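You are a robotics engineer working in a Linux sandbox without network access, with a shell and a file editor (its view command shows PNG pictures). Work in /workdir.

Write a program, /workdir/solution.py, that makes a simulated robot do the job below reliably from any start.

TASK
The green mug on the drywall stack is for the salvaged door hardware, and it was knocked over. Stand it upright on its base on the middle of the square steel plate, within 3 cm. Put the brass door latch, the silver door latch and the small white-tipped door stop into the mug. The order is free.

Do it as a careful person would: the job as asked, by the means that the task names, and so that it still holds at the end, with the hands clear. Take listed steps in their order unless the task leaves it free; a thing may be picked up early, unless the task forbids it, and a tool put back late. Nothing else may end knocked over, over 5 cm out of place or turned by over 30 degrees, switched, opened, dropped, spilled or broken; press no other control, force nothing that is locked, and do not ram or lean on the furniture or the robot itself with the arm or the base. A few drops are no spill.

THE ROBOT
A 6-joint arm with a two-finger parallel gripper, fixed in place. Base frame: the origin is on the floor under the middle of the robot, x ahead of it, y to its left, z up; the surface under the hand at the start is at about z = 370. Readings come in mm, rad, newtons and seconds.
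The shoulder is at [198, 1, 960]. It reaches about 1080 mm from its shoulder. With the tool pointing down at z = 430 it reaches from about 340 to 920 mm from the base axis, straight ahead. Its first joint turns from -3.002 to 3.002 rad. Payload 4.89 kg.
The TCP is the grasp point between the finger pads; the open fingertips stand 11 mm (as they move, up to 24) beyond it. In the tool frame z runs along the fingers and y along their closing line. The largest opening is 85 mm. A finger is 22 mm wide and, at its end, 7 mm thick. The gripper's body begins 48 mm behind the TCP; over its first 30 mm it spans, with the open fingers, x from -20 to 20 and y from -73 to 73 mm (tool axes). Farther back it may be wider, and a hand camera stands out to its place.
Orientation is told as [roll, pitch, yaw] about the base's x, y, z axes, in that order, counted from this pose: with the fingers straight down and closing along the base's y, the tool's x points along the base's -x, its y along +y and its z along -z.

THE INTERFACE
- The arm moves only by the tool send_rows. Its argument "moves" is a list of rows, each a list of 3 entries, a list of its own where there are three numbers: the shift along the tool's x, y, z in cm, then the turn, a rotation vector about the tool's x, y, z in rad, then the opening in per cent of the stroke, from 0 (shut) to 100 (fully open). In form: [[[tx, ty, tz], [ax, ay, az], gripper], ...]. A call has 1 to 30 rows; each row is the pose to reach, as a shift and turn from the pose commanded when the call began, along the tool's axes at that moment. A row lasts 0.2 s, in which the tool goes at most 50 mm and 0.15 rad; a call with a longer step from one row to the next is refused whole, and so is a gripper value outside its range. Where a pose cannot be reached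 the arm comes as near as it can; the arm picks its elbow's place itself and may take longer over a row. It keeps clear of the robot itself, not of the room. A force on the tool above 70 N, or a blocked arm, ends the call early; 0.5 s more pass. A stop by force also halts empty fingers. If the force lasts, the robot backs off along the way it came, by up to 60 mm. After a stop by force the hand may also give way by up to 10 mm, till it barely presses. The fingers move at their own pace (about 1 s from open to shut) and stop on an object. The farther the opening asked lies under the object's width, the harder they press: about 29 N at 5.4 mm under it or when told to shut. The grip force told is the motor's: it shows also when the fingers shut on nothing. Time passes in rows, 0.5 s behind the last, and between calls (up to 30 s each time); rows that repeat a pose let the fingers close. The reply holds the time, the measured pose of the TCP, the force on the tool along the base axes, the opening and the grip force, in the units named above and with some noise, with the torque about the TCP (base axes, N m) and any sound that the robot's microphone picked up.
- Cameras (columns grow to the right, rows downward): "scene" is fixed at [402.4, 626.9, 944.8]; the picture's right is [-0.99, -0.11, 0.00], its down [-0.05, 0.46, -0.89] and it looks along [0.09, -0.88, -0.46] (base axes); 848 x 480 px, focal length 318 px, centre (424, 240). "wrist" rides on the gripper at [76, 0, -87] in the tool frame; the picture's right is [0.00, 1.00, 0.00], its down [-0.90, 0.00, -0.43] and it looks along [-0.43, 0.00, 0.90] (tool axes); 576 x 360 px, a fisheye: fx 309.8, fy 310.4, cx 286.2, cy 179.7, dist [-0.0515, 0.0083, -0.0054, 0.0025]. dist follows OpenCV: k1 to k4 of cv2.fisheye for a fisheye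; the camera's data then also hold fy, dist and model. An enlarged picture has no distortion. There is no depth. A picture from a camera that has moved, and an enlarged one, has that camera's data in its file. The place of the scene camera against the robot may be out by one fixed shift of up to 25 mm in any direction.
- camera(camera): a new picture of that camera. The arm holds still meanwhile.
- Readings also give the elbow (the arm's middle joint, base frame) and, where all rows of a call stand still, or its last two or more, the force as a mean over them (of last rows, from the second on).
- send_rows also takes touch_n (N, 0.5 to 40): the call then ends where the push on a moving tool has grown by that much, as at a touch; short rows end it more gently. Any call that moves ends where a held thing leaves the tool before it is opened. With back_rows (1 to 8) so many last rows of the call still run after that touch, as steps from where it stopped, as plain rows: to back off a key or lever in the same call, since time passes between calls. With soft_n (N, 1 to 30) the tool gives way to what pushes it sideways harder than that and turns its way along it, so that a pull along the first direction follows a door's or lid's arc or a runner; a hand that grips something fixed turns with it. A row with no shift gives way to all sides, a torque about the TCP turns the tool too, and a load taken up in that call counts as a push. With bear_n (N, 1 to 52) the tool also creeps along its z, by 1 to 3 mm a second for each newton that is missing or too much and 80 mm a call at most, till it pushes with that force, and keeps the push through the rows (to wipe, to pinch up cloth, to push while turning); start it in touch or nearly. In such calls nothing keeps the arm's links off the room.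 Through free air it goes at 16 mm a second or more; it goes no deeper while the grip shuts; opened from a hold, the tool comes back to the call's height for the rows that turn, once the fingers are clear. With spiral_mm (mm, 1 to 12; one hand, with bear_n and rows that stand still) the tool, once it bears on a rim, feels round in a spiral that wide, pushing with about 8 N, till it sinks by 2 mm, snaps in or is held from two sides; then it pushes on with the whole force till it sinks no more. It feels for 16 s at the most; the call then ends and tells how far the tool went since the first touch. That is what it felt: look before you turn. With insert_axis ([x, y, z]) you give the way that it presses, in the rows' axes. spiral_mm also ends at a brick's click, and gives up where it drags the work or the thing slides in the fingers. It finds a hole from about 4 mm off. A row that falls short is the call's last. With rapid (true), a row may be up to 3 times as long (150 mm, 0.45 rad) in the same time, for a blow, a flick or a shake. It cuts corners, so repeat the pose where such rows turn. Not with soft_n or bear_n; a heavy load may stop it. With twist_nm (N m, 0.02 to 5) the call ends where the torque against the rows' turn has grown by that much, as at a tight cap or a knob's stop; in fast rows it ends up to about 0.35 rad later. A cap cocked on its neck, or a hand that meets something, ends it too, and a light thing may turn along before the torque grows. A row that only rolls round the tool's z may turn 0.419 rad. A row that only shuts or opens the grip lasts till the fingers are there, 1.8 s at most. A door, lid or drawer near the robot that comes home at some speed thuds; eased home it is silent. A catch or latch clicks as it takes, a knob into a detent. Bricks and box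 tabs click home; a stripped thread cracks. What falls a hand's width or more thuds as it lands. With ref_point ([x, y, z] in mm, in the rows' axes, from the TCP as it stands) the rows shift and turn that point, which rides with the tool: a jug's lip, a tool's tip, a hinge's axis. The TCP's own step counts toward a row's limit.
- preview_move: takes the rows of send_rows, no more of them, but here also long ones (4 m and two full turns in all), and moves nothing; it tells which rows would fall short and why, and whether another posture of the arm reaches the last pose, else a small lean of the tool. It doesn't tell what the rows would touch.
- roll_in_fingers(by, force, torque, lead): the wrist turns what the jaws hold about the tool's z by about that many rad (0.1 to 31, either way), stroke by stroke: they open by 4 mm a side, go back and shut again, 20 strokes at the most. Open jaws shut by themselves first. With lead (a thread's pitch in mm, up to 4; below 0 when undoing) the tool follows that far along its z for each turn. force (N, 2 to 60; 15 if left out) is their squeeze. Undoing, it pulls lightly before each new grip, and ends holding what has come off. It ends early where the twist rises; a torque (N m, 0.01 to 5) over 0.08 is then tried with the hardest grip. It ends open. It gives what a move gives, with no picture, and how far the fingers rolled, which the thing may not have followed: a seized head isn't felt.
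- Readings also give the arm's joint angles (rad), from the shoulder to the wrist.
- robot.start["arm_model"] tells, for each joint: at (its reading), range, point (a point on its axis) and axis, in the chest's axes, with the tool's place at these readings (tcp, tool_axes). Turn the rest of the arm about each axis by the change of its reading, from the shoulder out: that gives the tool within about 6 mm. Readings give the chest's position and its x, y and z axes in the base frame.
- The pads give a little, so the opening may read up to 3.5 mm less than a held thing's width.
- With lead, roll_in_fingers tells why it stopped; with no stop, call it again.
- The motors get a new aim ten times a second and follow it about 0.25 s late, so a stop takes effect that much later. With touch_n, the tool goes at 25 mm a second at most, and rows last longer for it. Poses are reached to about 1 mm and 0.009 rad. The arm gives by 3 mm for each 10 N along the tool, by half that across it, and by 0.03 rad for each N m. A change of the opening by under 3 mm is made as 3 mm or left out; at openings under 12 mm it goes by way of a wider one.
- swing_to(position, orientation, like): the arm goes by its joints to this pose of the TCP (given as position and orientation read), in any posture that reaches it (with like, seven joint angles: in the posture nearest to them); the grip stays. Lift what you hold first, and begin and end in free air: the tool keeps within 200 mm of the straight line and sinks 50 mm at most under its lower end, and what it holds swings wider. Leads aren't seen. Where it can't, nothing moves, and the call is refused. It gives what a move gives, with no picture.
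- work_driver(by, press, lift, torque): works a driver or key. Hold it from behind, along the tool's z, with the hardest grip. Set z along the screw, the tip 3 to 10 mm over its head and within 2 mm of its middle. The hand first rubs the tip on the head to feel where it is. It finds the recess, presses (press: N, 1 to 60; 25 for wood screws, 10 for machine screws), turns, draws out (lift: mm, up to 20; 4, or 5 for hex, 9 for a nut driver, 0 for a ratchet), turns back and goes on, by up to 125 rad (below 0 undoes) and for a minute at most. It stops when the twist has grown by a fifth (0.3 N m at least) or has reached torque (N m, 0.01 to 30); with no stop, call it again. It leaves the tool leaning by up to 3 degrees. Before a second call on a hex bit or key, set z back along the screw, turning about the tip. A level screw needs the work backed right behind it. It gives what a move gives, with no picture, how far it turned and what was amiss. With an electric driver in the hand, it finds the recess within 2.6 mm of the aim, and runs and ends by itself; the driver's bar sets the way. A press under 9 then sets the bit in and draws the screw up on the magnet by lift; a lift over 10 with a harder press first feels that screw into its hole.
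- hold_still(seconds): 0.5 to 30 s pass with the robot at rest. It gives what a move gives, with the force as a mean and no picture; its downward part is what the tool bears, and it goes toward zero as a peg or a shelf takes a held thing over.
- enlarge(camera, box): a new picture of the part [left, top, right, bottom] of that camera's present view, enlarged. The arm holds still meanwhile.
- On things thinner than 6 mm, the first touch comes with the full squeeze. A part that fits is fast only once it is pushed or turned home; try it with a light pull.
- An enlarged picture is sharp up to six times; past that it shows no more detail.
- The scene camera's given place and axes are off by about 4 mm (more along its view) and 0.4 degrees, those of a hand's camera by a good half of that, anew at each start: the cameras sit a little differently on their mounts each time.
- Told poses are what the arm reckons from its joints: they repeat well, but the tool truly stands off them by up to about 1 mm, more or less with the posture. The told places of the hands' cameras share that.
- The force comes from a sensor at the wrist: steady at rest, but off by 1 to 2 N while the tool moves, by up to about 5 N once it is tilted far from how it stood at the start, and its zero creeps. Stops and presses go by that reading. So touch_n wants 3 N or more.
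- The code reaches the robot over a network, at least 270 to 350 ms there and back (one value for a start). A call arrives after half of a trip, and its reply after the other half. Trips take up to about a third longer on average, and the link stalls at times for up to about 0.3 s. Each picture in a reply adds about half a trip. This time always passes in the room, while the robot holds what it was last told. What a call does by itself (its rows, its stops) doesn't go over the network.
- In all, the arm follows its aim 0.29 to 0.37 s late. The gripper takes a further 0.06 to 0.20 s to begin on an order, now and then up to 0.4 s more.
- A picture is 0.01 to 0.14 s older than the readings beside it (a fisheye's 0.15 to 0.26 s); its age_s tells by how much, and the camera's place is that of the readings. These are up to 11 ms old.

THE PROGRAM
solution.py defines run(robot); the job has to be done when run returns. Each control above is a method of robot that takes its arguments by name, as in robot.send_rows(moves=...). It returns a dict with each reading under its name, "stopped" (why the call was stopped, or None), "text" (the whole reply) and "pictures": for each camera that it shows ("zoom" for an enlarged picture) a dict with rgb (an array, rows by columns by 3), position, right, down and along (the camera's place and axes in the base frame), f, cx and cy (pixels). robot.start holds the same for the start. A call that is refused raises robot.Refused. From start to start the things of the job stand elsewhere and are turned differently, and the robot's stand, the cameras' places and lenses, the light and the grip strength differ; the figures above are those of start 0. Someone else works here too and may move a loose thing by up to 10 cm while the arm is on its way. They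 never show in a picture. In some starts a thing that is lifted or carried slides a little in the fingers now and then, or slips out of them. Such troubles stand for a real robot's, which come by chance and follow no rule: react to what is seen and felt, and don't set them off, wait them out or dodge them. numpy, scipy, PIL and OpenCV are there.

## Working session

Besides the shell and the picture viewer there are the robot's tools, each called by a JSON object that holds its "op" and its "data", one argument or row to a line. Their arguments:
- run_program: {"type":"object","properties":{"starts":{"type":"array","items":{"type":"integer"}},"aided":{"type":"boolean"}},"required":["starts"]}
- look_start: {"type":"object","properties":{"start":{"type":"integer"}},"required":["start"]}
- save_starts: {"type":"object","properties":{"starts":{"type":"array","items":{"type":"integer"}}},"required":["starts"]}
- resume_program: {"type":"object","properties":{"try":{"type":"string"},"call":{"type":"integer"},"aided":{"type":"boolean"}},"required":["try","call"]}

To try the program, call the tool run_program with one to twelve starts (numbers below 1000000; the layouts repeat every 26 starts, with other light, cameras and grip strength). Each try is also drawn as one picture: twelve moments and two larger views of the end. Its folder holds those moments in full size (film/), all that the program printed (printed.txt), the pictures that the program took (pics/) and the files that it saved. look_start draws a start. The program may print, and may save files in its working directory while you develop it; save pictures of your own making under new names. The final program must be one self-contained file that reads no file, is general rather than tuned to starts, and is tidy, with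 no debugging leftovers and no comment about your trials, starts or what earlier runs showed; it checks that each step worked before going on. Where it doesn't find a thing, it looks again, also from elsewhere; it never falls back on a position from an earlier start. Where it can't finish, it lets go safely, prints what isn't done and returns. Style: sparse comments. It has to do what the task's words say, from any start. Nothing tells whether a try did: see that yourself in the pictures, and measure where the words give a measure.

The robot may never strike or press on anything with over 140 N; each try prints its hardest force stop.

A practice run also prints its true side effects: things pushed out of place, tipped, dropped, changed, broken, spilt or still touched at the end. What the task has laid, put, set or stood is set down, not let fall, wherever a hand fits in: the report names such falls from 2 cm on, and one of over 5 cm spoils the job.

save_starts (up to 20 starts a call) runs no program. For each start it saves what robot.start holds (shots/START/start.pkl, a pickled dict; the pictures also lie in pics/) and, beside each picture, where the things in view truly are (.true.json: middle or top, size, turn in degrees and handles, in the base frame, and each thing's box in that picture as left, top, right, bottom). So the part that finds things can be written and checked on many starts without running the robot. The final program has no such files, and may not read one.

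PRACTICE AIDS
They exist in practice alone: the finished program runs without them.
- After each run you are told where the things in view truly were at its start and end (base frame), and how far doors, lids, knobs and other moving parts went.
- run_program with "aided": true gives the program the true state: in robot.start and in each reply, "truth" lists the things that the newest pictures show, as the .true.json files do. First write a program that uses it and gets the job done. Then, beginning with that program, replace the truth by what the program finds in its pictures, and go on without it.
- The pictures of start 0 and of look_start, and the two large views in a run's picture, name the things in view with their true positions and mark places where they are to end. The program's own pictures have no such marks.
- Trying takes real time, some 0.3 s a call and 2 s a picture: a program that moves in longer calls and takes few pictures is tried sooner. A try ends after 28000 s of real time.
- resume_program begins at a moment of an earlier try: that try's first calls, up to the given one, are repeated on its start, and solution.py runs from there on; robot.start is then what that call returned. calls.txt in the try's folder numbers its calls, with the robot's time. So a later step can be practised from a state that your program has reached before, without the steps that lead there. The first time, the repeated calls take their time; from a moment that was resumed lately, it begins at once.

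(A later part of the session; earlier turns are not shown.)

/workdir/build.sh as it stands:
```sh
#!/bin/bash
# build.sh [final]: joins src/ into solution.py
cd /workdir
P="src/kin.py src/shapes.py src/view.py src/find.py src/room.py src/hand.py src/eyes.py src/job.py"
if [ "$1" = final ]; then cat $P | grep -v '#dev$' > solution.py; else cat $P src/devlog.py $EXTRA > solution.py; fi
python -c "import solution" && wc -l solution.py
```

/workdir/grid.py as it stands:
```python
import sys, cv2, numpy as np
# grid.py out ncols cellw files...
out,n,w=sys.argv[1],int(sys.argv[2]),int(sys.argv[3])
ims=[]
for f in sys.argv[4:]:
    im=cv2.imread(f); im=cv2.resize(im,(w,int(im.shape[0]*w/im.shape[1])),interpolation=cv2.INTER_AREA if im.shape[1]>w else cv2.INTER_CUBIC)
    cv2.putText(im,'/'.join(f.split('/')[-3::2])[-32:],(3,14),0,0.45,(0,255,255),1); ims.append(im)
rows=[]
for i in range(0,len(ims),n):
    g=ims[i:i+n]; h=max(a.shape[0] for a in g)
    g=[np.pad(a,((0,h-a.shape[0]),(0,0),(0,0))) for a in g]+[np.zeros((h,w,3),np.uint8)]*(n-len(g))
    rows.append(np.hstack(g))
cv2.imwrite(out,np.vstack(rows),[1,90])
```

```bash
cd /workdir; ls runs/026_start102/pics | tail -3; ls runs/026_start102/film; F=""; for d in runs/026_*; do F="$F $d/pics/$(ls $d/pics | grep png | tail -1)"; done; python3 grid.py pics/g.jpg 4 300 $F && echo ok
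```

```text
440_zoom.png
444_zoom.json
444_zoom.png
00_0s.png
01_29s.png
02_67s.png
03_94s.png
04_129s.png
05_164s.png
06_227s.png
07_287s.png
08_360s.png
09_452s.png
10_593s.png
11_713s.png
ok
```

View /workdir/pics/g.jpg

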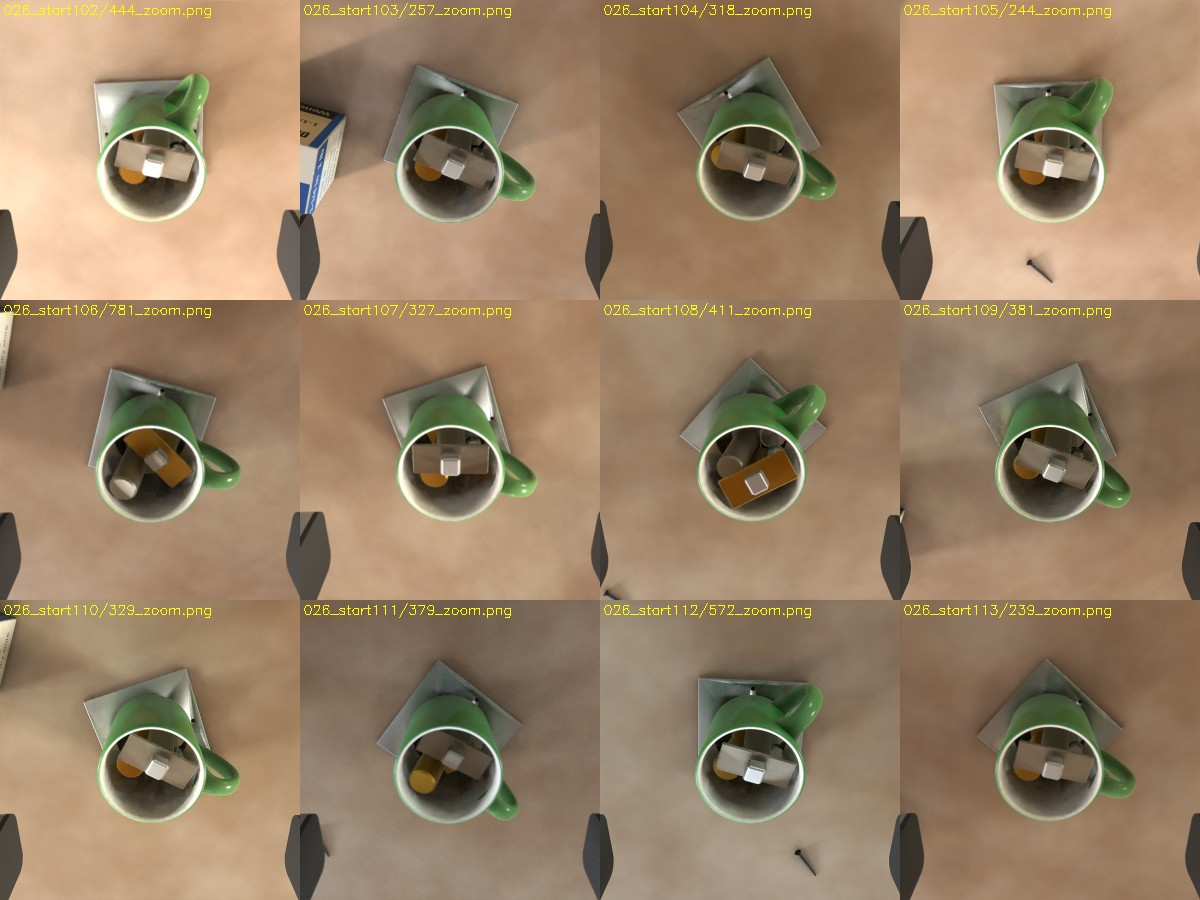

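```bash
cd /workdir; head -c 1200 runs/026_start110/calls.txt; echo; grep -n -i "touch\|stopped" runs/026_start110/calls.txt | cut -c1-170 | head -40
```

```text
1 0.6 s preview_move
2 4.3 s send_rows
3 4.9 s camera
4 5.4 s preview_move
5 8.2 s send_rows
6 8.6 s camera
7 9.2 s preview_move
8 11.9 s send_rows
9 12.3 s camera
10 12.9 s preview_move
11 15.7 s send_rows
12 16.1 s camera
13 16.6 s preview_move
14 19.4 s send_rows
15 19.8 s camera
16 20.4 s preview_move
17 23.1 s send_rows
18 23.4 s camera
19 24.0 s preview_move
20 26.7 s send_rows
21 27.0 s camera
22 27.6 s preview_move
23 30.4 s send_rows
24 30.7 s camera
25 31.4 s preview_move
26 37.0 s send_rows
27 38.5 s hold_still
28 38.8 s enlarge
29 44.5 s preview_move
30 47.7 s send_rows
31 48.2 s camera
32 49.7 s hold_still
33 50.1 s enlarge
34 57.9 s preview_move
35 60.4 s send_rows
36 60.9 s camera
37 62.5 s hold_still
38 62.9 s enlarge
39 69.0 s preview_move
40 73.1 s send_rows
41 73.5 s camera
42 75.0 s hold_still
43 75.3 s enlarge
44 79.4 s preview_move
45 83.2 s send_rows
46 83.6 s camera
47 85.1 s hold_still
48 85.5 s enlarge
49 87.0 s preview_move
50 89.5 s send_rows
51 89.8 s camera
52 91.5 s hold_still
53 91.8 s enlarge
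54 93.4 s preview_move
55 96.1 s send_rows
56 97.5 s hold_still
57 97.8 s enlarge
58 98.8 s preview_move
59 104.6 s send_rows
60 106.4 s send_rows
61 107.8 s h
```

```bash
cd /workdir; ./build.sh; echo built
```

```text
1398 solution.py
built
```

{"op": "run_program", "data": {
  "starts": [108,110,114,115,116,117,118,119,120,121,122,123],
  "aided": true
}}

```text
start 108: the program ran to its end; ended at 5128 s after 2820 calls; force stops 0; side effects: none; picture: runs/027_start108/film.png
truly, at the start (base frame, mm): mug middle [748.0, -407.0, 401.0], turned 88.0 degrees; square steel cover middle [987.0, -152.0, 371.0], turned 38.0 degrees; door stop middle [541.0, -724.0, 397.0], turned -100.0 degrees; door latch middle [640.0, -155.0, 382.0], turned 160.0 degrees; door latch middle [471.0, -475.0, 382.0], turned -125.0 degrees
truly, at the end (base frame, mm): mug middle [981.0, -136.0, 420.0], turned 104.0 degrees; square steel cover middle [987.0, -152.0, 371.0], turned 38.0 degrees; door stop middle [1000.0, -139.0, 407.0], turned -143.0 degrees; door latch middle [982.0, -143.0, 434.0], turned -115.0 degrees; door latch middle [981.0, -162.0, 418.0], turned 64.0 degrees; drywall screw box middle [850.0, -445.0, 412.0], turned 90.0 degrees; drywall screw middle [1166.0, -337.0, 373.0], turned 34.0 degrees; carton flap middle [1354.0, -202.0, 583.0], turned to 0.0 degrees (shut 88.0, open 0.0)
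truly, parts that move: carton flap turns from 88 (shut) to 0 (open) degrees: 0 at the start, 0 to 0 on the way, 0 at the end; carton side flap turns from 0 (shut) to 170 (open) degrees: 8 at the start, 8 to 8 on the way, 8 at the end; bit case lid turns from 0 (shut) to 120 (open) degrees: -0 at the start, -0 to -0 on the way, -0 at the end
Setback: the door latch slipped out of the fingers
Setback: the mug slipped out of the fingers
Setback: can't get a useful hold on the door latch
Setback: can't get a useful hold on the door latch
Setback: can't get a useful hold on the door latch
Setback: the door latch isn't where it was
Setback: didn't find the door latch
Setback: can't get a useful hold on the door latch
Setback: can't get a useful hold on the door latch
Setback: the door latch isn't where it was
Setback: didn't find the door latch
Setback: can't get a useful hold on the door latch
Setback: can't get a useful hold on the door latch
Setback: the door latch isn't where it was
Setback: didn't find the door latch
Setback: didn't find the door latch
Setback: can't get a useful hold on the door latch
Setback: the door latch isn't where it was
Setback: the door latch isn't where it was
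Setback: can't get a useful hold on the door latch
Setback: can't get a useful hold on the door latch
Setback: the door latch isn't where it was
Setback: didn't find the door latch
Setback: can't get a useful hold on the door latch
Setback: can't get a useful hold on the door latch
Setback: the door latch isn't where it was
Setback: didn't find the door latch
Setback: can't get a useful hold on the door latch
Setback: can't get a useful hold on the door latch
Setback: the door latch isn't where it was
Setback: didn't find the door latch
Setback: can't get a useful hold on the door latch
Setback: can't get a useful hold on the door latch
Setback: can't get a useful hold on the door latch
Setback: didn't find the door latch
Setback: didn't find the door latch
Not done: a door latch is not in the mug.
Not done: a door latch is not in the mug.
sim 5126 real 9380

start 110: the program ran to its end; ended at 938 s after 514 calls; force stops 0; side effects: none; picture: runs/027_start110/film.png
truly, at the start (base frame, mm): mug middle [629.0, -363.0, 401.0], turned 43.0 degrees; square steel cover middle [827.0, -337.0, 371.0], turned 175.0 degrees; door stop middle [392.0, -387.0, 397.0], turned -180.0 degrees; door latch middle [762.0, -65.0, 382.0], turned -34.0 degrees; door latch middle [511.0, -468.0, 382.0], turned -160.0 degrees
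truly, at the end (base frame, mm): mug middle [842.0, -328.0, 420.0], turned 29.0 degrees; square steel cover middle [827.0, -337.0, 371.0], turned 175.0 degrees; door stop middle [835.0, -318.0, 407.0], turned 139.0 degrees; door latch middle [824.0, -345.0, 418.0], turned 73.0 degrees; door latch middle [820.0, -326.0, 435.0], turned -95.0 degrees; drywall screw box middle [674.0, -462.0, 412.0], turned 45.0 degrees
Setback: the door latch isn't where it was
Setback: found no room for the door latch in the mug
Setback: found no room for the door latch in the mug
Setback: found no room for the door latch in the mug
sim 936 real 1643

start 114: the program ran to its end; ended at 669 s after 377 calls; force stops 0; side effects: none; picture: runs/027_start114/film.png
truly, at the start (base frame, mm): mug middle [548.0, -582.0, 401.0], turned 43.0 degrees; square steel cover middle [735.0, -393.0, 371.0], turned -9.0 degrees; door stop middle [330.0, -569.0, 397.0], turned 69.0 degrees; door latch middle [537.0, -139.0, 382.0], turned 162.0 degrees; door latch middle [384.0, -732.0, 382.0], turned -151.0 degrees
truly, at the end (base frame, mm): mug middle [737.0, -379.0, 420.0], turned 103.0 degrees; square steel cover middle [735.0, -393.0, 371.0], turned -9.0 degrees; door stop middle [751.0, -379.0, 407.0], turned -5.0 degrees; door latch middle [739.0, -405.0, 418.0], turned 64.0 degrees; door latch middle [733.0, -386.0, 435.0], turned -51.0 degrees; drywall screw box middle [592.0, -680.0, 412.0], turned 45.0 degrees
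truly, parts that move: bit case lid turns from 0 (shut) to 120 (open) degrees: -0 at the start, -0 to -0 on the way, -0 at the end
Setback: the door stop slipped out of the fingers
Setback: the door latch slipped out of the fingers
Setback: the door latch isn't where it was
sim 667 real 1211

start 115: the program ran to its end; ended at 544 s after 286 calls; force stops 0; side effects: none; picture: runs/027_start115/film.png
truly, at the start (base frame, mm): mug middle [721.0, -455.0, 401.0], turned 43.0 degrees; square steel cover middle [894.0, -180.0, 371.0], turned 66.0 degrees; door stop middle [483.0, -565.0, 397.0], turned 169.0 degrees; door latch middle [699.0, -37.0, 382.0], turned 135.0 degrees; door latch middle [333.0, -432.0, 382.0], turned -103.0 degrees
truly, at the end (base frame, mm): mug middle [904.0, -166.0, 420.0], turned 49.0 degrees; square steel cover middle [894.0, -180.0, 371.0], turned 66.0 degrees; door stop middle [897.0, -159.0, 407.0], turned 106.0 degrees; door latch middle [883.0, -172.0, 435.0], turned -47.0 degrees; door latch middle [890.0, -189.0, 418.0], turned 76.0 degrees; drywall screw box middle [766.0, -554.0, 412.0], turned 45.0 degrees
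truly, parts that move: bit case lid turns from 0 (shut) to 120 (open) degrees: -0 at the start, -0 to -0 on the way, -0 at the end
Setback: the door stop isn't where it was
sim 542 real 1008

start 116: the program ran to its end; ended at 463 s after 232 calls; force stops 0; side effects: none; picture: runs/027_start116/film.png
truly, at the start (base frame, mm): mug middle [698.0, -150.0, 401.0], turned 88.0 degrees; square steel cover middle [967.0, 171.0, 371.0], turned 9.0 degrees; door stop middle [657.0, -300.0, 397.0], turned -80.0 degrees; door latch middle [347.0, 182.0, 382.0], turned -23.0 degrees; door latch middle [558.0, -300.0, 382.0], turned -147.0 degrees
truly, at the end (base frame, mm): mug middle [951.0, 181.0, 420.0], turned 149.0 degrees; square steel cover middle [967.0, 171.0, 371.0], turned 9.0 degrees; door stop middle [962.0, 192.0, 407.0], turned -121.0 degrees; door latch middle [970.0, 162.0, 418.0], turned 108.0 degrees; door latch middle [955.0, 174.0, 436.0], turned -12.0 degrees; drywall screw middle [1116.0, 213.0, 373.0], turned 34.0 degrees; drywall screw box middle [800.0, -188.0, 412.0], turned 90.0 degrees; carton flap middle [1304.0, 348.0, 583.0], turned to 0.0 degrees (shut 88.0, open 0.0)
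truly, parts that move: bit case lid turns from 0 (shut) to 120 (open) degrees: -0 at the start, -0 to -0 on the way, -0 at the end; carton flap turns from 88 (shut) to 0 (open) degrees: 0 at the start, 0 to 0 on the way, 0 at the end
sim 461 real 878

start 117: the program ran to its end; ended at 4243 s after 2432 calls; force stops 0; side effects: none; picture: runs/027_start117/film.png
truly, at the start (base frame, mm): mug middle [781.0, -412.0, 401.0], turned 88.0 degrees; square steel cover middle [900.0, -223.0, 371.0], turned -121.0 degrees; door stop middle [642.0, -605.0, 397.0], turned 26.0 degrees; door latch middle [690.0, -334.0, 382.0], turned 123.0 degrees; door latch middle [396.0, -666.0, 382.0], turned -126.0 degrees
truly, at the end (base frame, mm): mug middle [740.0, -405.0, 401.0], turned 94.0 degrees; square steel cover middle [900.0, -223.0, 371.0], turned -121.0 degrees; door stop middle [642.0, -605.0, 397.0], turned 26.0 degrees; door latch middle [688.0, -329.0, 382.0], turned 124.0 degrees; door latch middle [396.0, -666.0, 382.0], turned -126.0 degrees; drywall screw box middle [883.0, -450.0, 412.0], turned 90.0 degrees
Setback: the mug slipped out of the fingers
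Setback: the arm fell short
Setback: can't take the mug
Setback: can't take the mug
Setback: can't take the mug
Setback: can't take the mug
Setback: can't take the mug
Setback: can't take the mug
Setback: can't take the mug
Setback: can't take the mug
Setback: can't take the mug
Setback: can't take the mug
Setback: can't take the mug
Setback: can't take the mug
Setback: can't take the mug
Setback: can't take the mug
Setback: can't take the mug
Setback: can't take the mug
Setback: can't take the mug
Setback: can't take the mug
Setback: can't take the mug
Setback: can't take the mug
Setback: can't take the mug
Setback: can't take the mug
Setback: can't take the mug
Setback: can't take the mug
Setback: can't take the mug
Setback: can't take the mug
Setback: can't take the mug
Setback: can't take the mug
Setback: can't take the mug
Setback: can't take the mug
Setback: can't take the mug
Setback: can't take the mug
Setback: can't take the mug
Setback: can't take the mug
Setback: can't take the mug
Setback: can't carry the mug to the plate
Setback: can't carry the mug to the plate
Setback: can't carry the mug to the plate
Setback: can't carry the mug to the plate
Not done: a door stop is not in the mug.
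Not done: a door latch is not in the mug.
Not done: a door latch is not in the mug.
Not done: the mug is not standing on the plate.
sim 4243 real 7776

start 118: the program ran to its end; ended at 677 s after 382 calls; force stops 0; side effects: none; picture: runs/027_start118/film.png
truly, at the start (base frame, mm): mug middle [715.0, -449.0, 401.0], turned 43.0 degrees; square steel cover middle [700.0, -344.0, 371.0], turned 42.0 degrees; door stop middle [636.0, -555.0, 397.0], turned 25.0 degrees; door latch middle [728.0, -192.0, 382.0], turned -107.0 degrees; door latch middle [477.0, -393.0, 382.0], turned 163.0 degrees
truly, at the end (base frame, mm): mug middle [716.0, -334.0, 420.0], turned 30.0 degrees; square steel cover middle [700.0, -344.0, 371.0], turned 42.0 degrees; door stop middle [712.0, -326.0, 407.0], turned -52.0 degrees; door latch middle [691.0, -331.0, 436.0], turned -60.0 degrees; door latch middle [695.0, -350.0, 418.0], turned 46.0 degrees; drywall screw box middle [759.0, -547.0, 412.0], turned 45.0 degrees
truly, parts that move: bit case lid turns from 0 (shut) to 120 (open) degrees: -0 at the start, -0 to -0 on the way, -0 at the end
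Setback: the door latch slipped out of the fingers
Setback: the door latch isn't where it was
sim 676 real 1249

start 119: the program ran to its end; ended at 881 s after 495 calls; force stops 0; side effects: none; picture: runs/027_start119/film.png
truly, at the start (base frame, mm): mug middle [386.0, 723.0, 401.0], turned 133.0 degrees; square steel cover middle [304.0, 861.0, 371.0], turned 172.0 degrees; door stop middle [710.0, 653.0, 397.0], turned 143.0 degrees; door latch middle [149.0, 768.0, 382.0], turned -101.0 degrees; door latch middle [324.0, 266.0, 382.0], turned 5.0 degrees
truly, at the end (base frame, mm): mug middle [291.0, 875.0, 420.0], turned 130.0 degrees; square steel cover middle [304.0, 861.0, 371.0], turned 172.0 degrees; door stop middle [282.0, 863.0, 407.0], turned -162.0 degrees; door latch middle [306.0, 866.0, 418.0], turned -102.0 degrees; door latch middle [300.0, 848.0, 434.0], turned 78.0 degrees; drywall screw box middle [485.0, 768.0, 412.0], turned 135.0 degrees
truly, parts that move: bit case lid turns from 0 (shut) to 120 (open) degrees: -0 at the start, -0 to -0 on the way, -0 at the end
Setback: the door stop isn't where it was
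Setback: the door stop slipped out of the fingers
Setback: the door stop slipped out of the fingers
Setback: the door latch slipped out of the fingers
sim 879 real 1564

start 120: the program ran to its end; ended at 422 s after 207 calls; force stops 0; side effects: none; picture: runs/027_start120/film.png
truly, at the start (base frame, mm): mug middle [882.0, -62.0, 401.0], turned 88.0 degrees; square steel cover middle [907.0, 351.0, 371.0], turned -94.0 degrees; door stop middle [646.0, -368.0, 397.0], turned 179.0 degrees; door latch middle [505.0, 147.0, 382.0], turned 180.0 degrees; door latch middle [884.0, -426.0, 382.0], turned 155.0 degrees
truly, at the end (base frame, mm): mug middle [890.0, 359.0, 420.0], turned 159.0 degrees; square steel cover middle [907.0, 351.0, 371.0], turned -94.0 degrees; door stop middle [897.0, 370.0, 407.0], turned 142.0 degrees; door latch middle [912.0, 344.0, 418.0], turned 119.0 degrees; door latch middle [894.0, 352.0, 435.0], turned 3.0 degrees; drywall screw middle [1116.0, 113.0, 373.0], turned 34.0 degrees
truly, parts that move: bit case lid turns from 0 (shut) to 120 (open) degrees: -0 at the start, -0 to -0 on the way, -0 at the end; carton flap turns from 88 (shut) to 0 (open) degrees: 0 at the start, 0 to 0 on the way, 0 at the end
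sim 420 real 832

start 121: the program ran to its end; ended at 585 s after 308 calls; force stops 0; side effects: none; picture: runs/027_start121/film.png
truly, at the start (base frame, mm): mug middle [573.0, -485.0, 401.0], turned 43.0 degrees; square steel cover middle [910.0, -267.0, 371.0], turned 157.0 degrees; door stop middle [404.0, -798.0, 397.0], turned 144.0 degrees; door latch middle [649.0, -184.0, 382.0], turned 134.0 degrees; door latch middle [176.0, -572.0, 382.0], turned -79.0 degrees
truly, at the end (base frame, mm): mug middle [918.0, -252.0, 420.0], turned 61.0 degrees; square steel cover middle [910.0, -267.0, 371.0], turned 157.0 degrees; door stop middle [916.0, -248.0, 407.0], turned 95.0 degrees; door latch middle [921.0, -264.0, 434.0], turned -144.0 degrees; door latch middle [904.0, -273.0, 418.0], turned 50.0 degrees
truly, parts that move: bit case lid turns from 0 (shut) to 120 (open) degrees: -0 at the start, -0 to -0 on the way, -0 at the end
Setback: the door latch slipped out of the fingers
sim 584 real 1062

start 122: the program ran to its end; ended at 420 s after 213 calls; force stops 0; side effects: none; picture: runs/027_start122/film.png
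truly, at the start (base frame, mm): mug middle [749.0, -360.0, 401.0], turned 88.0 degrees; square steel cover middle [975.0, -122.0, 371.0], turned 77.0 degrees; door stop middle [640.0, -655.0, 397.0], turned 4.0 degrees; door latch middle [519.0, -246.0, 382.0], turned 56.0 degrees; door latch middle [431.0, -662.0, 382.0], turned 142.0 degrees
truly, at the end (base frame, mm): mug middle [961.0, -110.0, 420.0], turned 139.0 degrees; square steel cover middle [975.0, -122.0, 371.0], turned 77.0 degrees; door stop middle [975.0, -101.0, 407.0], turned -106.0 degrees; door latch middle [974.0, -133.0, 418.0], turned 89.0 degrees; door latch middle [966.0, -116.0, 436.0], turned -20.0 degrees; drywall screw middle [1166.0, -137.0, 373.0], turned 34.0 degrees; drywall screw box middle [850.0, -398.0, 412.0], turned 90.0 degrees; carton flap middle [1354.0, -2.0, 583.0], turned to 0.0 degrees (shut 88.0, open 0.0)
truly, parts that move: bit case lid turns from 0 (shut) to 120 (open) degrees: -0 at the start, -0 to -0 on the way, -0 at the end; carton flap turns from 88 (shut) to 0 (open) degrees: 0 at the start, 0 to 0 on the way, 0 at the end
sim 418 real 834

start 123: the program ran to its end; ended at 445 s after 230 calls; force stops 0; side effects: none; picture: runs/027_start123/film.png
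truly, at the start (base frame, mm): mug middle [635.0, 138.0, 401.0], turned 88.0 degrees; square steel cover middle [899.0, 240.0, 371.0], turned 104.0 degrees; door stop middle [461.0, -115.0, 397.0], turned -150.0 degrees; door latch middle [532.0, 180.0, 382.0], turned -132.0 degrees; door latch middle [444.0, -21.0, 382.0], turned 28.0 degrees
truly, at the end (base frame, mm): mug middle [894.0, 259.0, 420.0], turned 99.0 degrees; square steel cover middle [899.0, 240.0, 371.0], turned 104.0 degrees; door stop middle [886.0, 258.0, 407.0], turned 166.0 degrees; door latch middle [885.0, 241.0, 435.0], turned -5.0 degrees; door latch middle [903.0, 236.0, 418.0], turned 127.0 degrees; drywall screw box middle [737.0, 100.0, 412.0], turned 90.0 degrees
truly, parts that move: bit case lid turns from 0 (shut) to 120 (open) degrees: -0 at the start, -0 to -0 on the way, -0 at the end
sim 444 real 875
```

```bash
cd /workdir; grep -v "preview" runs/027_start117/log.txt | head -60 | cut -c1-230
```

```text
[0] lens 0.73 [ 0.7  0.6 -2.2]
[36]   fit1 mug  0.52 [ 778.6 -430.9  408.3] z 178/89 err [-1.9 -2.1 -1.5] yaw 88.0 tilt 89
[46]   fit2 door latch  0.52 [ 690.  -336.7  381.8] z 123/88 err [-0.  -2.7 -0.2] yaw 123.0 tilt 1
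[61]   fit3 door latch  0.43 [ 394.4 -667.4  381.8] z -126/88 err [-1.6 -1.4 -0.2] yaw -126.0 tilt 1
[73]   fit4 door stop  0.47 [ 641.1 -607.3  397. ] z 0/0 err [-0.9 -2.3  0. ] yaw 26.0 tilt 0
[83]   fit5 steel plate  0.67 [ 899.3 -224.8  371.5] z 0/0 err [-0.7 -1.8  0.5] yaw -121.0 tilt 0
[83] survey [('mug', [779.0, -431.0, 408.0]), ('steel plate', [899.0, -225.0, 372.0]), ('door stop', [641.0, -607.0, 397.0]), ('door latch', [690.0, -337.0, 382.0]), ('door latch', [394.0, -667.0, 382.0])] filled 0
[89]   fit6 mug  0.57 [ 779.2 -429.4  408.3] z 178/89 err [-1.3 -0.6 -1.5] yaw 88.0 tilt 89
[99]   fit7 mug  0.42 [ 775.8 -428.1  408.3] z 178/89 err [-4.8  0.8 -1.5] yaw 88.0 tilt 89
[108] take mug 77
[111]   rows {} off [ 1.  -2.2 11. ] 0.02 stopped in row 8: the held thing left the tool; the commanded pose is  [-2.4  0.7 14.7] w 48.0
[111] Setback: the mug slipped out of the fingers
[115]   rows {} off [ 0.6 -2.9 11.3] 0.01  [-0.8  0.3 -0.5] w 62.5
[118]   rows {} off [ -0.1   4.9 -18. ] 0.02  [-0.6  0.7 -0.7] w 62.5
[159]   fit8 mug  0.52 [ 739.1 -424.4  408.3] z -177/89 err [ -0.1 -36.3  -1.5] yaw 94.0 tilt 89
[169]   fit9 door latch  0.49 [ 687.9 -331.2  381.8] z 124/88 err [-0.1 -2.2 -0.2] yaw 124.0 tilt 1
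[181]   fit10 door latch  0.46 [ 395.5 -668.3  381.8] z -126/88 err [-0.5 -2.3 -0.2] yaw -126.0 tilt 1
[201]   fit11 door stop  0.53 [ 642.2 -607.1  397. ] z 0/0 err [ 0.2 -2.1  0. ] yaw 26.0 tilt 0
[210]   fit12 steel plate  0.72 [ 900.5 -224.8  371.5] z 0/0 err [ 0.5 -1.8  0.5] yaw -121.0 tilt 0
[210] survey [('mug', [739.0, -424.0, 408.0]), ('steel plate', [900.0, -225.0, 372.0]), ('door stop', [642.0, -607.0, 397.0]), ('door latch', [688.0, -331.0, 382.0]), ('door latch', [396.0, -668.0, 382.0])] filled 0
[216]   fit13 mug  0.45 [ 739.9 -423.3  408.3] z -176/89 err [  0.9 -35.1  -1.5] yaw 94.0 tilt 89
[216] Setback: can't take the mug
[256]   fit14 mug  0.5 [ 739.2 -424.5  408.3] z -177/89 err [  0.1 -36.3  -1.5] yaw 94.0 tilt 89
[265]   fit15 door latch  0.43 [ 686.5 -331.6  381.8] z 124/88 err [-1.5 -2.6 -0.2] yaw 124.0 tilt 1
[277]   fit16 door latch  0.5 [ 393.5 -666.9  381.8] z -126/88 err [-2.5 -0.9 -0.2] yaw -126.0 tilt 1
[296]   fit17 door stop  0.55 [ 640.7 -607.3  397. ] z 0/0 err [-1.3 -2.3  0. ] yaw 26.0 tilt 0
[305]   fit18 steel plate  0.67 [ 899.9 -225.9  371.5] z 0/0 err [-0.1 -2.9  0.5] yaw -121.0 tilt 0
[305] survey [('mug', [739.0, -424.0, 408.0]), ('steel plate', [900.0, -226.0, 372.0]), ('door stop', [641.0, -607.0, 397.0]), ('door latch', [687.0, -332.0, 382.0]), ('door latch', [394.0, -667.0, 382.0])] filled 0
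[312]   fit19 mug  0.43 [ 739.9 -423.1  408.3] z -176/89 err [  0.9 -34.9  -1.5] yaw 94.0 tilt 89
[312] Setback: can't take the mug
[353]   fit20 mug  0.48 [ 739.1 -424.7  408.3] z -176/89 err [ -0.  -36.6  -1.5] yaw 94.0 tilt 89
[362]   fit21 door latch  0.47 [ 688.6 -330.8  381.8] z 125/88 err [ 0.6 -1.8 -0.2] yaw 124.0 tilt 1
[374]   fit22 door latch  0.47 [ 395.6 -668.3  381.8] z -125/88 err [-0.4 -2.3 -0.2] yaw -126.0 tilt 1
[374]   fit23 door stop  0.18 [ 405.7 -671.3  380. ] z 51/97 
[385]   fit24 door stop  0.18 [ 749.8 -393.   380. ] z -133/97 
[393]   fit25 door stop  0.52 [ 642.6 -606.7  397. ] z 0/0 err [ 0.6 -1.7  0. ] yaw 26.0 tilt 0
[402]   fit26 steel plate  0.74 [ 900.7 -224.3  371.5] z 0/0 err [ 0.7 -1.3  0.5] yaw -121.0 tilt 0
[402] survey [('mug', [739.0, -425.0, 408.0]), ('steel plate', [901.0, -224.0, 372.0]), ('door stop', [643.0, -607.0, 397.0]), ('door latch', [689.0, -331.0, 382.0]), ('door latch', [396.0, -668.0, 382.0])] filled 0
[408]   fit27 mug  0.43 [ 739.8 -423.1  408.3] z -176/89 err [  0.8 -34.9  -1.5] yaw 94.0 tilt 89
[408] Setback: can't take the mug
[448]   fit28 mug  0.54 [ 739.6 -424.9  408.3] z -177/89 err [  0.4 -36.7  -1.5] yaw 94.0 tilt 89
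[470]   fit29 door latch  0.48 [ 687.5 -331.5  381.8] z 124/88 err [-0.5 -2.5 -0.2] yaw 124.0 tilt 1
[482]   fit30 door latch  0.44 [ 393.8 -667.2  381.8] z -126/88 err [-2.2 -1.2 -0.2] yaw -126.0 tilt 1
[501]   fit31 door stop  0.49 [ 641.3 -607.1  397. ] z 0/0 err [-0.7 -2.1  0. ] yaw 26.0 tilt 0
[511]   fit32 steel plate  0.68 [ 899.3 -225.1  371.5] z 0/0 err [-0.7 -2.1  0.5] yaw -121.0 tilt 0
[511] survey [('mug', [740.0, -425.0, 408.0]), ('steel plate', [899.0, -225.0, 372.0]), ('door stop', [641.0, -607.0, 397.0]), ('door latch', [687.0, -331.0, 382.0]), ('door latch', [394.0, -667.0, 382.0])] filled 0
[517]   fit33 mug  0.44 [ 739.7 -423.3  408.3] z -176/89 err [  0.7 -35.1  -1.5] yaw 94.0 tilt 89
[517] Setback: can't take the mug
[558]   fit34 mug  0.53 [ 739.2 -424.6  408.3] z -177/89 err [  0.1 -36.4  -1.5] yaw 94.0 tilt 89
[570]   fit35 door latch  0.26 [473.8 329.2 381.8] z -87/88 
[581]   fit36 door latch  0.47 [ 688.  -331.   381.8] z 124/88 err [-0.  -2.  -0.2] yaw 124.0 tilt 1
[594]   fit37 door latch  0.47 [ 395.5 -668.1  381.8] z -126/88 err [-0.5 -2.1 -0.2] yaw -126.0 tilt 1
[613]   fit38 door stop  0.53 [ 641.9 -606.9  397. ] z 0/0 err [-0.1 -1.9  0. ] yaw 26.0 tilt 0
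[622]   fit39 steel plate  0.72 [ 900.  -225.   371.5] z 0/0 err [ 0.  -2.   0.5] yaw -121.0 tilt 0
[622] survey [('mug', [739.0, -425.0, 408.0]), ('steel plate', [900.0, -225.0, 372.0]), ('door stop', [642.0, -607.0, 397.0]), ('door latch', [688.0, -331.0, 382.0]), ('door latch', [395.0, -668.0, 382.0])] filled 0
[628]   fit40 mug  0.43 [ 739.8 -423.2  408.3] z -176/89 err [  0.8 -35.   -1.5] yaw 94.0 tilt 89
[628] Setback: can't take the mug
[668]   fit41 mug  0.51 [ 739.5 -424.6  408.3] z -177/89 err [  0.4 -36.5  -1.5] yaw 94.0 tilt 89
[678]   fit42 door latch  0.42 [ 686.9 -331.6  381.8] z 124/88 err [-1.1 -2.6 -0.2] yaw 124.0 tilt 1
[691]   fit43 door latch  0.47 [ 393.8 -666.9  381.8] z -126/88 err [-2.2 -0.9 -0.2] yaw -126.0 tilt 1
```

```bash
cd /workdir; grep -v "preview" runs/027_start108/log.txt | head -125 | cut -c1-210
```

```text
[0] lens 0.69 [-1.8  1.2  2.2]
[34]   fit1 mug  0.56 [ 746.9 -423.7  408.3] z 178/89 err [-0.6  0.2 -1.5] yaw 88.0 tilt 89
[45]   fit2 door latch  0.45 [ 640.3 -154.8  381.8] z 160/88 err [ 0.3  0.2 -0.2] yaw 160.0 tilt 1
[59]   fit3 door latch  0.4 [ 471.3 -474.6  381.8] z -125/88 err [ 0.3  0.4 -0.2] yaw -125.0 tilt 1
[71]   fit4 door stop  0.51 [ 540.5 -724.7  397. ] z 0/0 err [-0.5 -0.7  0. ] yaw -100.0 tilt 0
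[87]   fit5 steel plate  0.69 [ 986.5 -151.9  371.5] z 0/0 err [-0.5  0.1  0.5] yaw 38.0 tilt 0
[87] survey [('mug', [747.0, -424.0, 408.0]), ('steel plate', [987.0, -152.0, 372.0]), ('door stop', [540.0, -725.0, 397.0]), ('door latch', [640.0, -155.0, 382.0]), ('door latch', [471.0, -475.0, 382.0])] fill
[94]   fit6 mug  0.61 [ 746.1 -423.   408.3] z 178/89 err [-1.4  0.9 -1.5] yaw 88.0 tilt 89
[104]   fit7 mug  0.45 [ 743.8 -419.7  408.3] z 178/89 err [-3.7  4.1 -1.5] yaw 88.0 tilt 89
[113] take mug 77
[123]   fit8 mug HELD 0.0 [684.   84.1 457.6] z -20/0 err [1.4 1.3 1.6] yaw 139.0 tilt 3
[123]   hold: seen-assumed [0. 0. 0.] 0.0 true-assumed [-0.   1.   2.3] assumed tilt 0
[130]   rows {'touch_n': 4} off [-0.2 -0.1 11.5] 0.0 stopped in row 7: the force on the tool changed by as much as was aske [ 0.7  0.5 -2.7] w 77.2
[143]   fit9 mug  0.51 [680.2  82.6 417.5] z -150/0 err [-1.3  0.9  0.5] yaw 139.0 tilt 0
[148]   fit10 mug  0.54 [680.5  83.  417.5] z -149/0 err [-1.2  1.1  0.5] yaw 139.0 tilt 0
[156]   fit11 door stop  0.64 [ 540.6 -724.4  397. ] z 0/0 err [-0.4 -0.4  0. ] yaw -100.0 tilt 0
[161]   fit12 door stop  0.6 [ 540.2 -723.9  397. ] z 0/0 err [-0.8  0.1  0. ] yaw -100.0 tilt 0
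[169] take door stop 14
[181]   fit13 mug  0.52 [681.2  82.8 417.5] z -150/0 err [-0.2  1.2  0.5] yaw 139.0 tilt 0
[204] azimuth 0.0 height 7.53 planned 7.0 tool [-0.   0.1 -1. ]
[214]   fit14 mug  0.53 [680.5  83.7 417.5] z -153/0 err [0.6 1.7 0.5] yaw 139.0 tilt 0
[214] inside changed 0.19 0.14 0.12 [('stop', [679.0, 103.0, 404.0], 0)]
[221]   fit15 door latch  0.53 [ 471.1 -474.7  381.8] z -125/88 err [ 0.1  0.3 -0.2] yaw -125.0 tilt 1
[228]   fit16 door latch  0.65 [ 473.5 -470.1  381.8] z -124/88 err [ 2.5  4.9 -0.2] yaw -125.0 tilt 1
[237] take door latch 22
[243]   rows {} off [ -59.3 -297.3  -70.4] 0.83 stopped in row 11: the held thing left the tool; the commanded pose is [ 0.2  0.5 -1.2] w 0.0
[243] Setback: the door latch slipped out of the fingers
[280]   fit17 mug  0.54 [680.1  83.2 417.5] z 0/0 err [-0.4  0.4  0.5] yaw 139.0 tilt 0
[298]   fit18 door latch  0.44 [ 551.9 -261.1  381.8] z -123/88 err [-0.1  0.9 -0.2] yaw -124.0 tilt 1
[308]   fit19 door latch  0.48 [ 640.4 -154.2  381.8] z 160/88 err [ 0.4  0.8 -0.2] yaw 160.0 tilt 1
[317]   fit20 steel plate  0.69 [ 986.9 -151.5  371.5] z 0/0 err [-0.1  0.5  0.5] yaw 38.0 tilt 0
[317] survey [('mug', [680.0, 83.0, 418.0]), ('steel plate', [987.0, -151.0, 372.0]), ('door stop', None), ('door latch', [552.0, -261.0, 382.0]), ('door latch', [640.0, -154.0, 382.0])] filled 1
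[323]   fit21 mug  0.51 [680.2  83.5 417.5] z 0/0 err [-0.8  0.2  0.5] yaw 139.0 tilt 0
[323] inside changed 0.09 0.02 0.0 [('stop', [679.0, 103.0, 404.0], 0)]
[330]   fit22 door latch  0.6 [ 552.2 -262.5  381.8] z -124/88 err [ 0.2 -0.5 -0.2] yaw -124.0 tilt 1
[336]   fit23 door latch  0.61 [ 554.  -258.2  381.8] z -124/88 err [ 2.   3.8 -0.2] yaw -124.0 tilt 1
[345] take door latch 22
[352]   fit24 mug  0.54 [680.9  83.9 417.5] z 0/0 err [0.5 1.3 0.5] yaw 139.0 tilt 0
[360]   fit25 door latch HELD 0.71 [680.5  73.5 520.6] z 96/168 err [-2.5 -1.5  0.6] yaw 94.0 tilt 79
[360]   hold: seen-assumed [-3.  -1.6  1.1] 2.63 true-assumed [-1.7  1.   1.3] assumed tilt 166
[379]   rows {'touch_n': 4} off [-0.  -0.6  3.5] 0.0 stopped in row 11: the force on the tool changed by as much as was ask [-0.4  0.1  0.4] w 22.1
[379] azimuth 180.0 height 2.47 planned -1.0 tool [ 0.  -0.3 -1. ]
[390]   fit26 mug  0.51 [681.2  83.4 417.5] z 0/0 err [-0.5  0.4  0.5] yaw 139.0 tilt 0
[390] inside changed 0.48 0.24 0.15 [('stop', [680.0, 103.0, 404.0], 0), ('latch', [683.0, 70.0, 415.0], 72)]
[396]   fit27 door latch  0.57 [ 640.3 -154.9  381.8] z 160/88 err [ 0.3  0.1 -0.2] yaw 160.0 tilt 1
[406]   fit28 door latch  0.58 [ 637.4 -151.6  381.8] z 160/88 err [-2.6  3.4 -0.2] yaw 160.0 tilt 1
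[414] take door latch 14
[427]   fit29 mug  0.52 [682.   83.2 417.5] z 0/0 err [0.5 0.5 0.5] yaw 139.0 tilt 0
[434]   fit30 door latch HELD 0.63 [666.6  86.2 518.1] z 169/3 err [-0.4  0.2  0.1] yaw 167.0 tilt 92
[434]   hold: seen-assumed [-0.8 -0.4  2.7] 3.51 true-assumed [-0.9 -0.5  3.2] assumed tilt 0
[452]   rows {'touch_n': 4} off [-0.1 -0.3 16.4] 0.0 stopped in row 7: the force on the tool changed by as much as was aske [-1.8 -0.5  1. ] w 14.0
[452] azimuth 70.0 height 22.44 planned 6.0 tool [ 0.6 -0.1 -0.8]
[461]   fit31 mug  0.5 [681.2  83.4 417.5] z 0/0 err [2.5 3.3 0.5] yaw 139.0 tilt 0
[461] inside changed 0.74 0.54 0.42 [('stop', [680.0, 103.0, 404.0], 0), ('latch', [671.0, 88.0, 433.0], 77), ('latch', [682.0, 73.0, 415.0], 77)]
[467]   fit32 steel plate  0.69 [ 985.9 -151.5  371.5] z 0/0 err [-1.1  0.5  0.5] yaw 38.0 tilt 0
[473]   fit33 mug  0.52 [681.1  83.3 417.5] z 0/0 err [-0.5  0.4  0.5] yaw 139.0 tilt 0
[473] off plate 384.73
[478]   fit34 mug  0.54 [681.7  82.8 417.5] z 0/0 err [0.3 0.2 0.5] yaw 139.0 tilt 0
[487] take mug 79
[494]   rows {} off [-93.6  68.1  -2.7] 0.03 stopped in row 13: the held thing left the tool; the commanded pose is [-1.9 -0.5  0. ] w 46.8
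[494] Setback: the mug slipped out of the fingers
[535]   fit35 mug  0.53 [847.9 -41.8 417.5] z 0/0 err [1.3 0.6 0.5] yaw 119.0 tilt 0
[546]   fit36 steel plate  0.69 [ 986.8 -151.4  371.5] z 0/0 err [-0.2  0.6  0.5] yaw 38.0 tilt 0
[558]   fit37 door latch  0.31 [ 880.6 -433.4  381.8] z 91/88 
[558]   fit38 door latch  0.37 [ 882.1 -427.6  406.3] z 0/0 
[613]   fit39 door stop  0.18 [453.5 425.8 380. ] z -91/97 
[642]   fit40 door stop  0.19 [454.4 564.8 380. ] z -91/97 
[649]   fit41 door stop  0.17 [464.4 681.9 380. ] z -82/97 
[658] survey [('mug', [848.0, -42.0, 418.0]), ('steel plate', [987.0, -151.0, 372.0]), ('door stop', None), ('door latch', [881.0, -433.0, 382.0]), ('door latch', [882.0, -428.0, 406.0])] filled 1
[658] withdraw 53.0 103.53 [ -50.4 -108.9    0. ]
[672]   fit42 mug  0.53 [846.3 -41.4 417.5] z 0/0 err [-0.3  1.   0.5] yaw 119.0 tilt 0
[678]   fit43 mug  0.58 [846.7 -41.9 417.5] z 0/0 err [0.4 0.6 0.5] yaw 119.0 tilt 0
[687] take mug 79
[692]   fit44 mug HELD 0.0 [684.6 -85.3 458.3] z -7/0 err [-1.   1.5  1.3] yaw 107.0 tilt 0
[692]   hold: seen-assumed [0. 0. 0.] 0.0 true-assumed [-0.6 -0.9  2. ] assumed tilt 0
[700]   rows {'touch_n': 4} off [ 0.  -0.2  9.6] 0.0 stopped in row 7: the force on the tool changed by as much as was aske [-0.7 -0.1 -2.9] w 78.8
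[708]   fit45 mug  0.5 [683.7 -84.7 417.5] z -22/0 err [-0.9  1.4  0.5] yaw 106.0 tilt 0
[713]   fit46 mug  0.58 [683.9 -84.4 417.5] z -25/0 err [0.2 2.  0.5] yaw 106.0 tilt 0
[713] inside changed 0.75 0.6 0.41 [('stop', [698.0, -70.0, 404.0], 0), ('latch', [679.0, -75.0, 431.0], 87), ('latch', [680.0, -94.0, 415.0], 82)]
[719]   fit47 door latch  0.41 [ 880.8 -424.8  381.8] z 90/88 
[719] regrasp door latch
[719] Setback: can't get a useful hold on the door latch
[758]   fit48 mug  0.47 [684.2 -85.  417.5] z 0/0 err [-0.5  1.1  0.5] yaw 106.0 tilt 0
[768]   fit49 door latch  0.28 [473.2 232.9 381.8] z -88/88 
[780]   fit50 door latch  0.28 [ 998.8 -111.2  381.8] z 129/88 
[780]   fit51 steel plate  0.69 [ 987.1 -150.7  371.5] z 0/0 err [0.1 1.3 0.5] yaw 38.0 tilt 0
[780]   fit52 door latch  0.27 [ 997.6 -112.6  384.8] z 129/88 
[791]   fit53 door latch  0.34 [ 857.6 -474.3  381.8] z -91/88 
[791]   fit54 door latch  0.35 [ 873.2 -474.   381.8] z -91/88 
[791] survey [('mug', [684.0, -85.0, 418.0]), ('steel plate', [987.0, -151.0, 372.0]), ('door stop', None), ('door latch', [858.0, -474.0, 382.0]), ('door latch', [873.0, -474.0, 382.0])] filled 1
[802]   fit55 mug  0.52 [683.9 -84.3 417.5] z 0/0 err [0.2 2.2 0.5] yaw 106.0 tilt 0
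[802] inside changed 0.0 0.0 0.0 [('stop', [698.0, -70.0, 404.0], 0), ('latch', [679.0, -75.0, 431.0], 87), ('latch', [680.0, -94.0, 415.0], 82)]
[807]   fit56 door latch  0.16 [ 868.9 -506.3  381.8] z -131/88 
[813]   fit57 door latch  0.32 [ 889.6 -457.9  381.8] z -90/88 
[813] regrasp door latch
[813] Setback: can't get a useful hold on the door latch
[850]   fit58 mug  0.47 [684.1 -85.  417.5] z 0/0 err [-0.6  1.1  0.5] yaw 106.0 tilt 0
[862]   fit59 steel plate  0.71 [ 986.2 -152.1  371.5] z 0/0 err [-0.8 -0.1  0.5] yaw 38.0 tilt 0
[873]   fit60 door latch  0.36 [ 890.  -424.6  381.8] z 91/88 
[873]   fit61 door latch  0.36 [ 850.1 -420.   381.8] z 91/88 
[873] survey [('mug', [684.0, -85.0, 418.0]), ('steel plate', [986.0, -152.0, 372.0]), ('door stop', None), ('door latch', [890.0, -425.0, 382.0]), ('door latch', [850.0, -420.0, 382.0])] filled 1
[884]   fit62 mug  0.53 [684.1 -84.5 417.5] z 0/0 err [-0.9  1.5  0.5] yaw 106.0 tilt 0
[884] inside changed 0.13 0.04 0.0 [('stop', [698.0, -70.0, 404.0], 0), ('latch', [679.0, -75.0, 431.0], 87), ('latch', [680.0, -94.0, 415.0], 82)]
[890]   fit63 door latch  0.38 [ 877.5 -426.5  381.8] z 90/88 
[890] regrasp door latch
[890] Setback: can't get a useful hold on the door latch
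[931]   fit64 mug  0.5 [684.3 -85.1 417.5] z 0/0 err [-0.3  1.   0.5] yaw 106.0 tilt 0
[952]   fit65 door latch  0.29 [ 964.4 -138.2  381.8] z 128/88 
[952]   fit66 steel plate  0.69 [ 986.5 -150.9  371.5] z 0/0 err [-0.5  1.1  0.5] yaw 38.0 tilt 0
[952]   fit67 door latch  0.27 [ 997.2 -112.   384.8] z 129/88 
[964]   fit68 door latch  0.33 [ 871.8 -409.7  381.8] z 90/88 
[964]   fit69 door latch  0.31 [ 871.8 -483.3  381.8] z -90/88 
[964] survey [('mug', [684.0, -85.0, 418.0]), ('steel plate', [986.0, -151.0, 372.0]), ('door stop', None), ('door latch', [872.0, -410.0, 382.0]), ('door latch', [872.0, -483.0, 382.0])] filled 1
[976]   fit70 mug  0.51 [684.2 -84.2 417.5] z 0/0 err [-0.7  1.9  0.5] yaw 106.0 tilt 0
[976] inside changed 0.0 0.0 0.0 [('stop', [698.0, -70.0, 404.0], 0), ('latch', [679.0, -75.0, 431.0], 87), ('latch', [680.0, -94.0, 415.0], 82)]
[981]   fit71 door latch  0.15 [ 907.5 -432.7  381.8] z 68/88 
[987]   fit72 door latch  0.22 [ 878.2 -378.5  381.8] z 91/88 
[987] Setback: the door latch isn't where it was
[1024]   fit73 mug  0.48 [684.3 -84.9 417.5] z 0/0 err [-0.3  1.3  0.5] yaw 106.0 tilt 0
[1035]   fit74 steel plate  0.69 [ 985.2 -152.   371.5] z 0/0 err [-1.8  0.   0.5] yaw 38.0 tilt 0
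[1046]   fit75 door latch  0.29 [ 880.5 -433.3  381.8] z 91/88 
[1084]   fit76 door latch  0.27 [ 866.7 -493.7  381.8] z -90/88 
[1121]   fit77 door latch  0.23 [933.4 455.8 381.8] z 124/88 
[1121] withdraw 35.29 118.13 [111.9 -43.3   0. ]
[1177] withdraw 73.63 110.5 [ 57.3 -17.8   0. ]
```

```bash
cd /workdir; python3 grid.py pics/g.jpg 4 300 runs/027_start117/fit00{1,6,7,8,9}.jpg runs/027_start117/fit013.jpg runs/027_start108/fit0{37,38,47,53,60,49}.jpg && echo ok; ls runs/027_start117/film
```

```text
ok
00_0s.png
01_83s.png
02_181s.png
03_449s.png
04_778s.png
05_1074s.png
06_1472s.png
07_2018s.png
08_2615s.png
09_3213s.png
10_3758s.png
11_4243s.png
```

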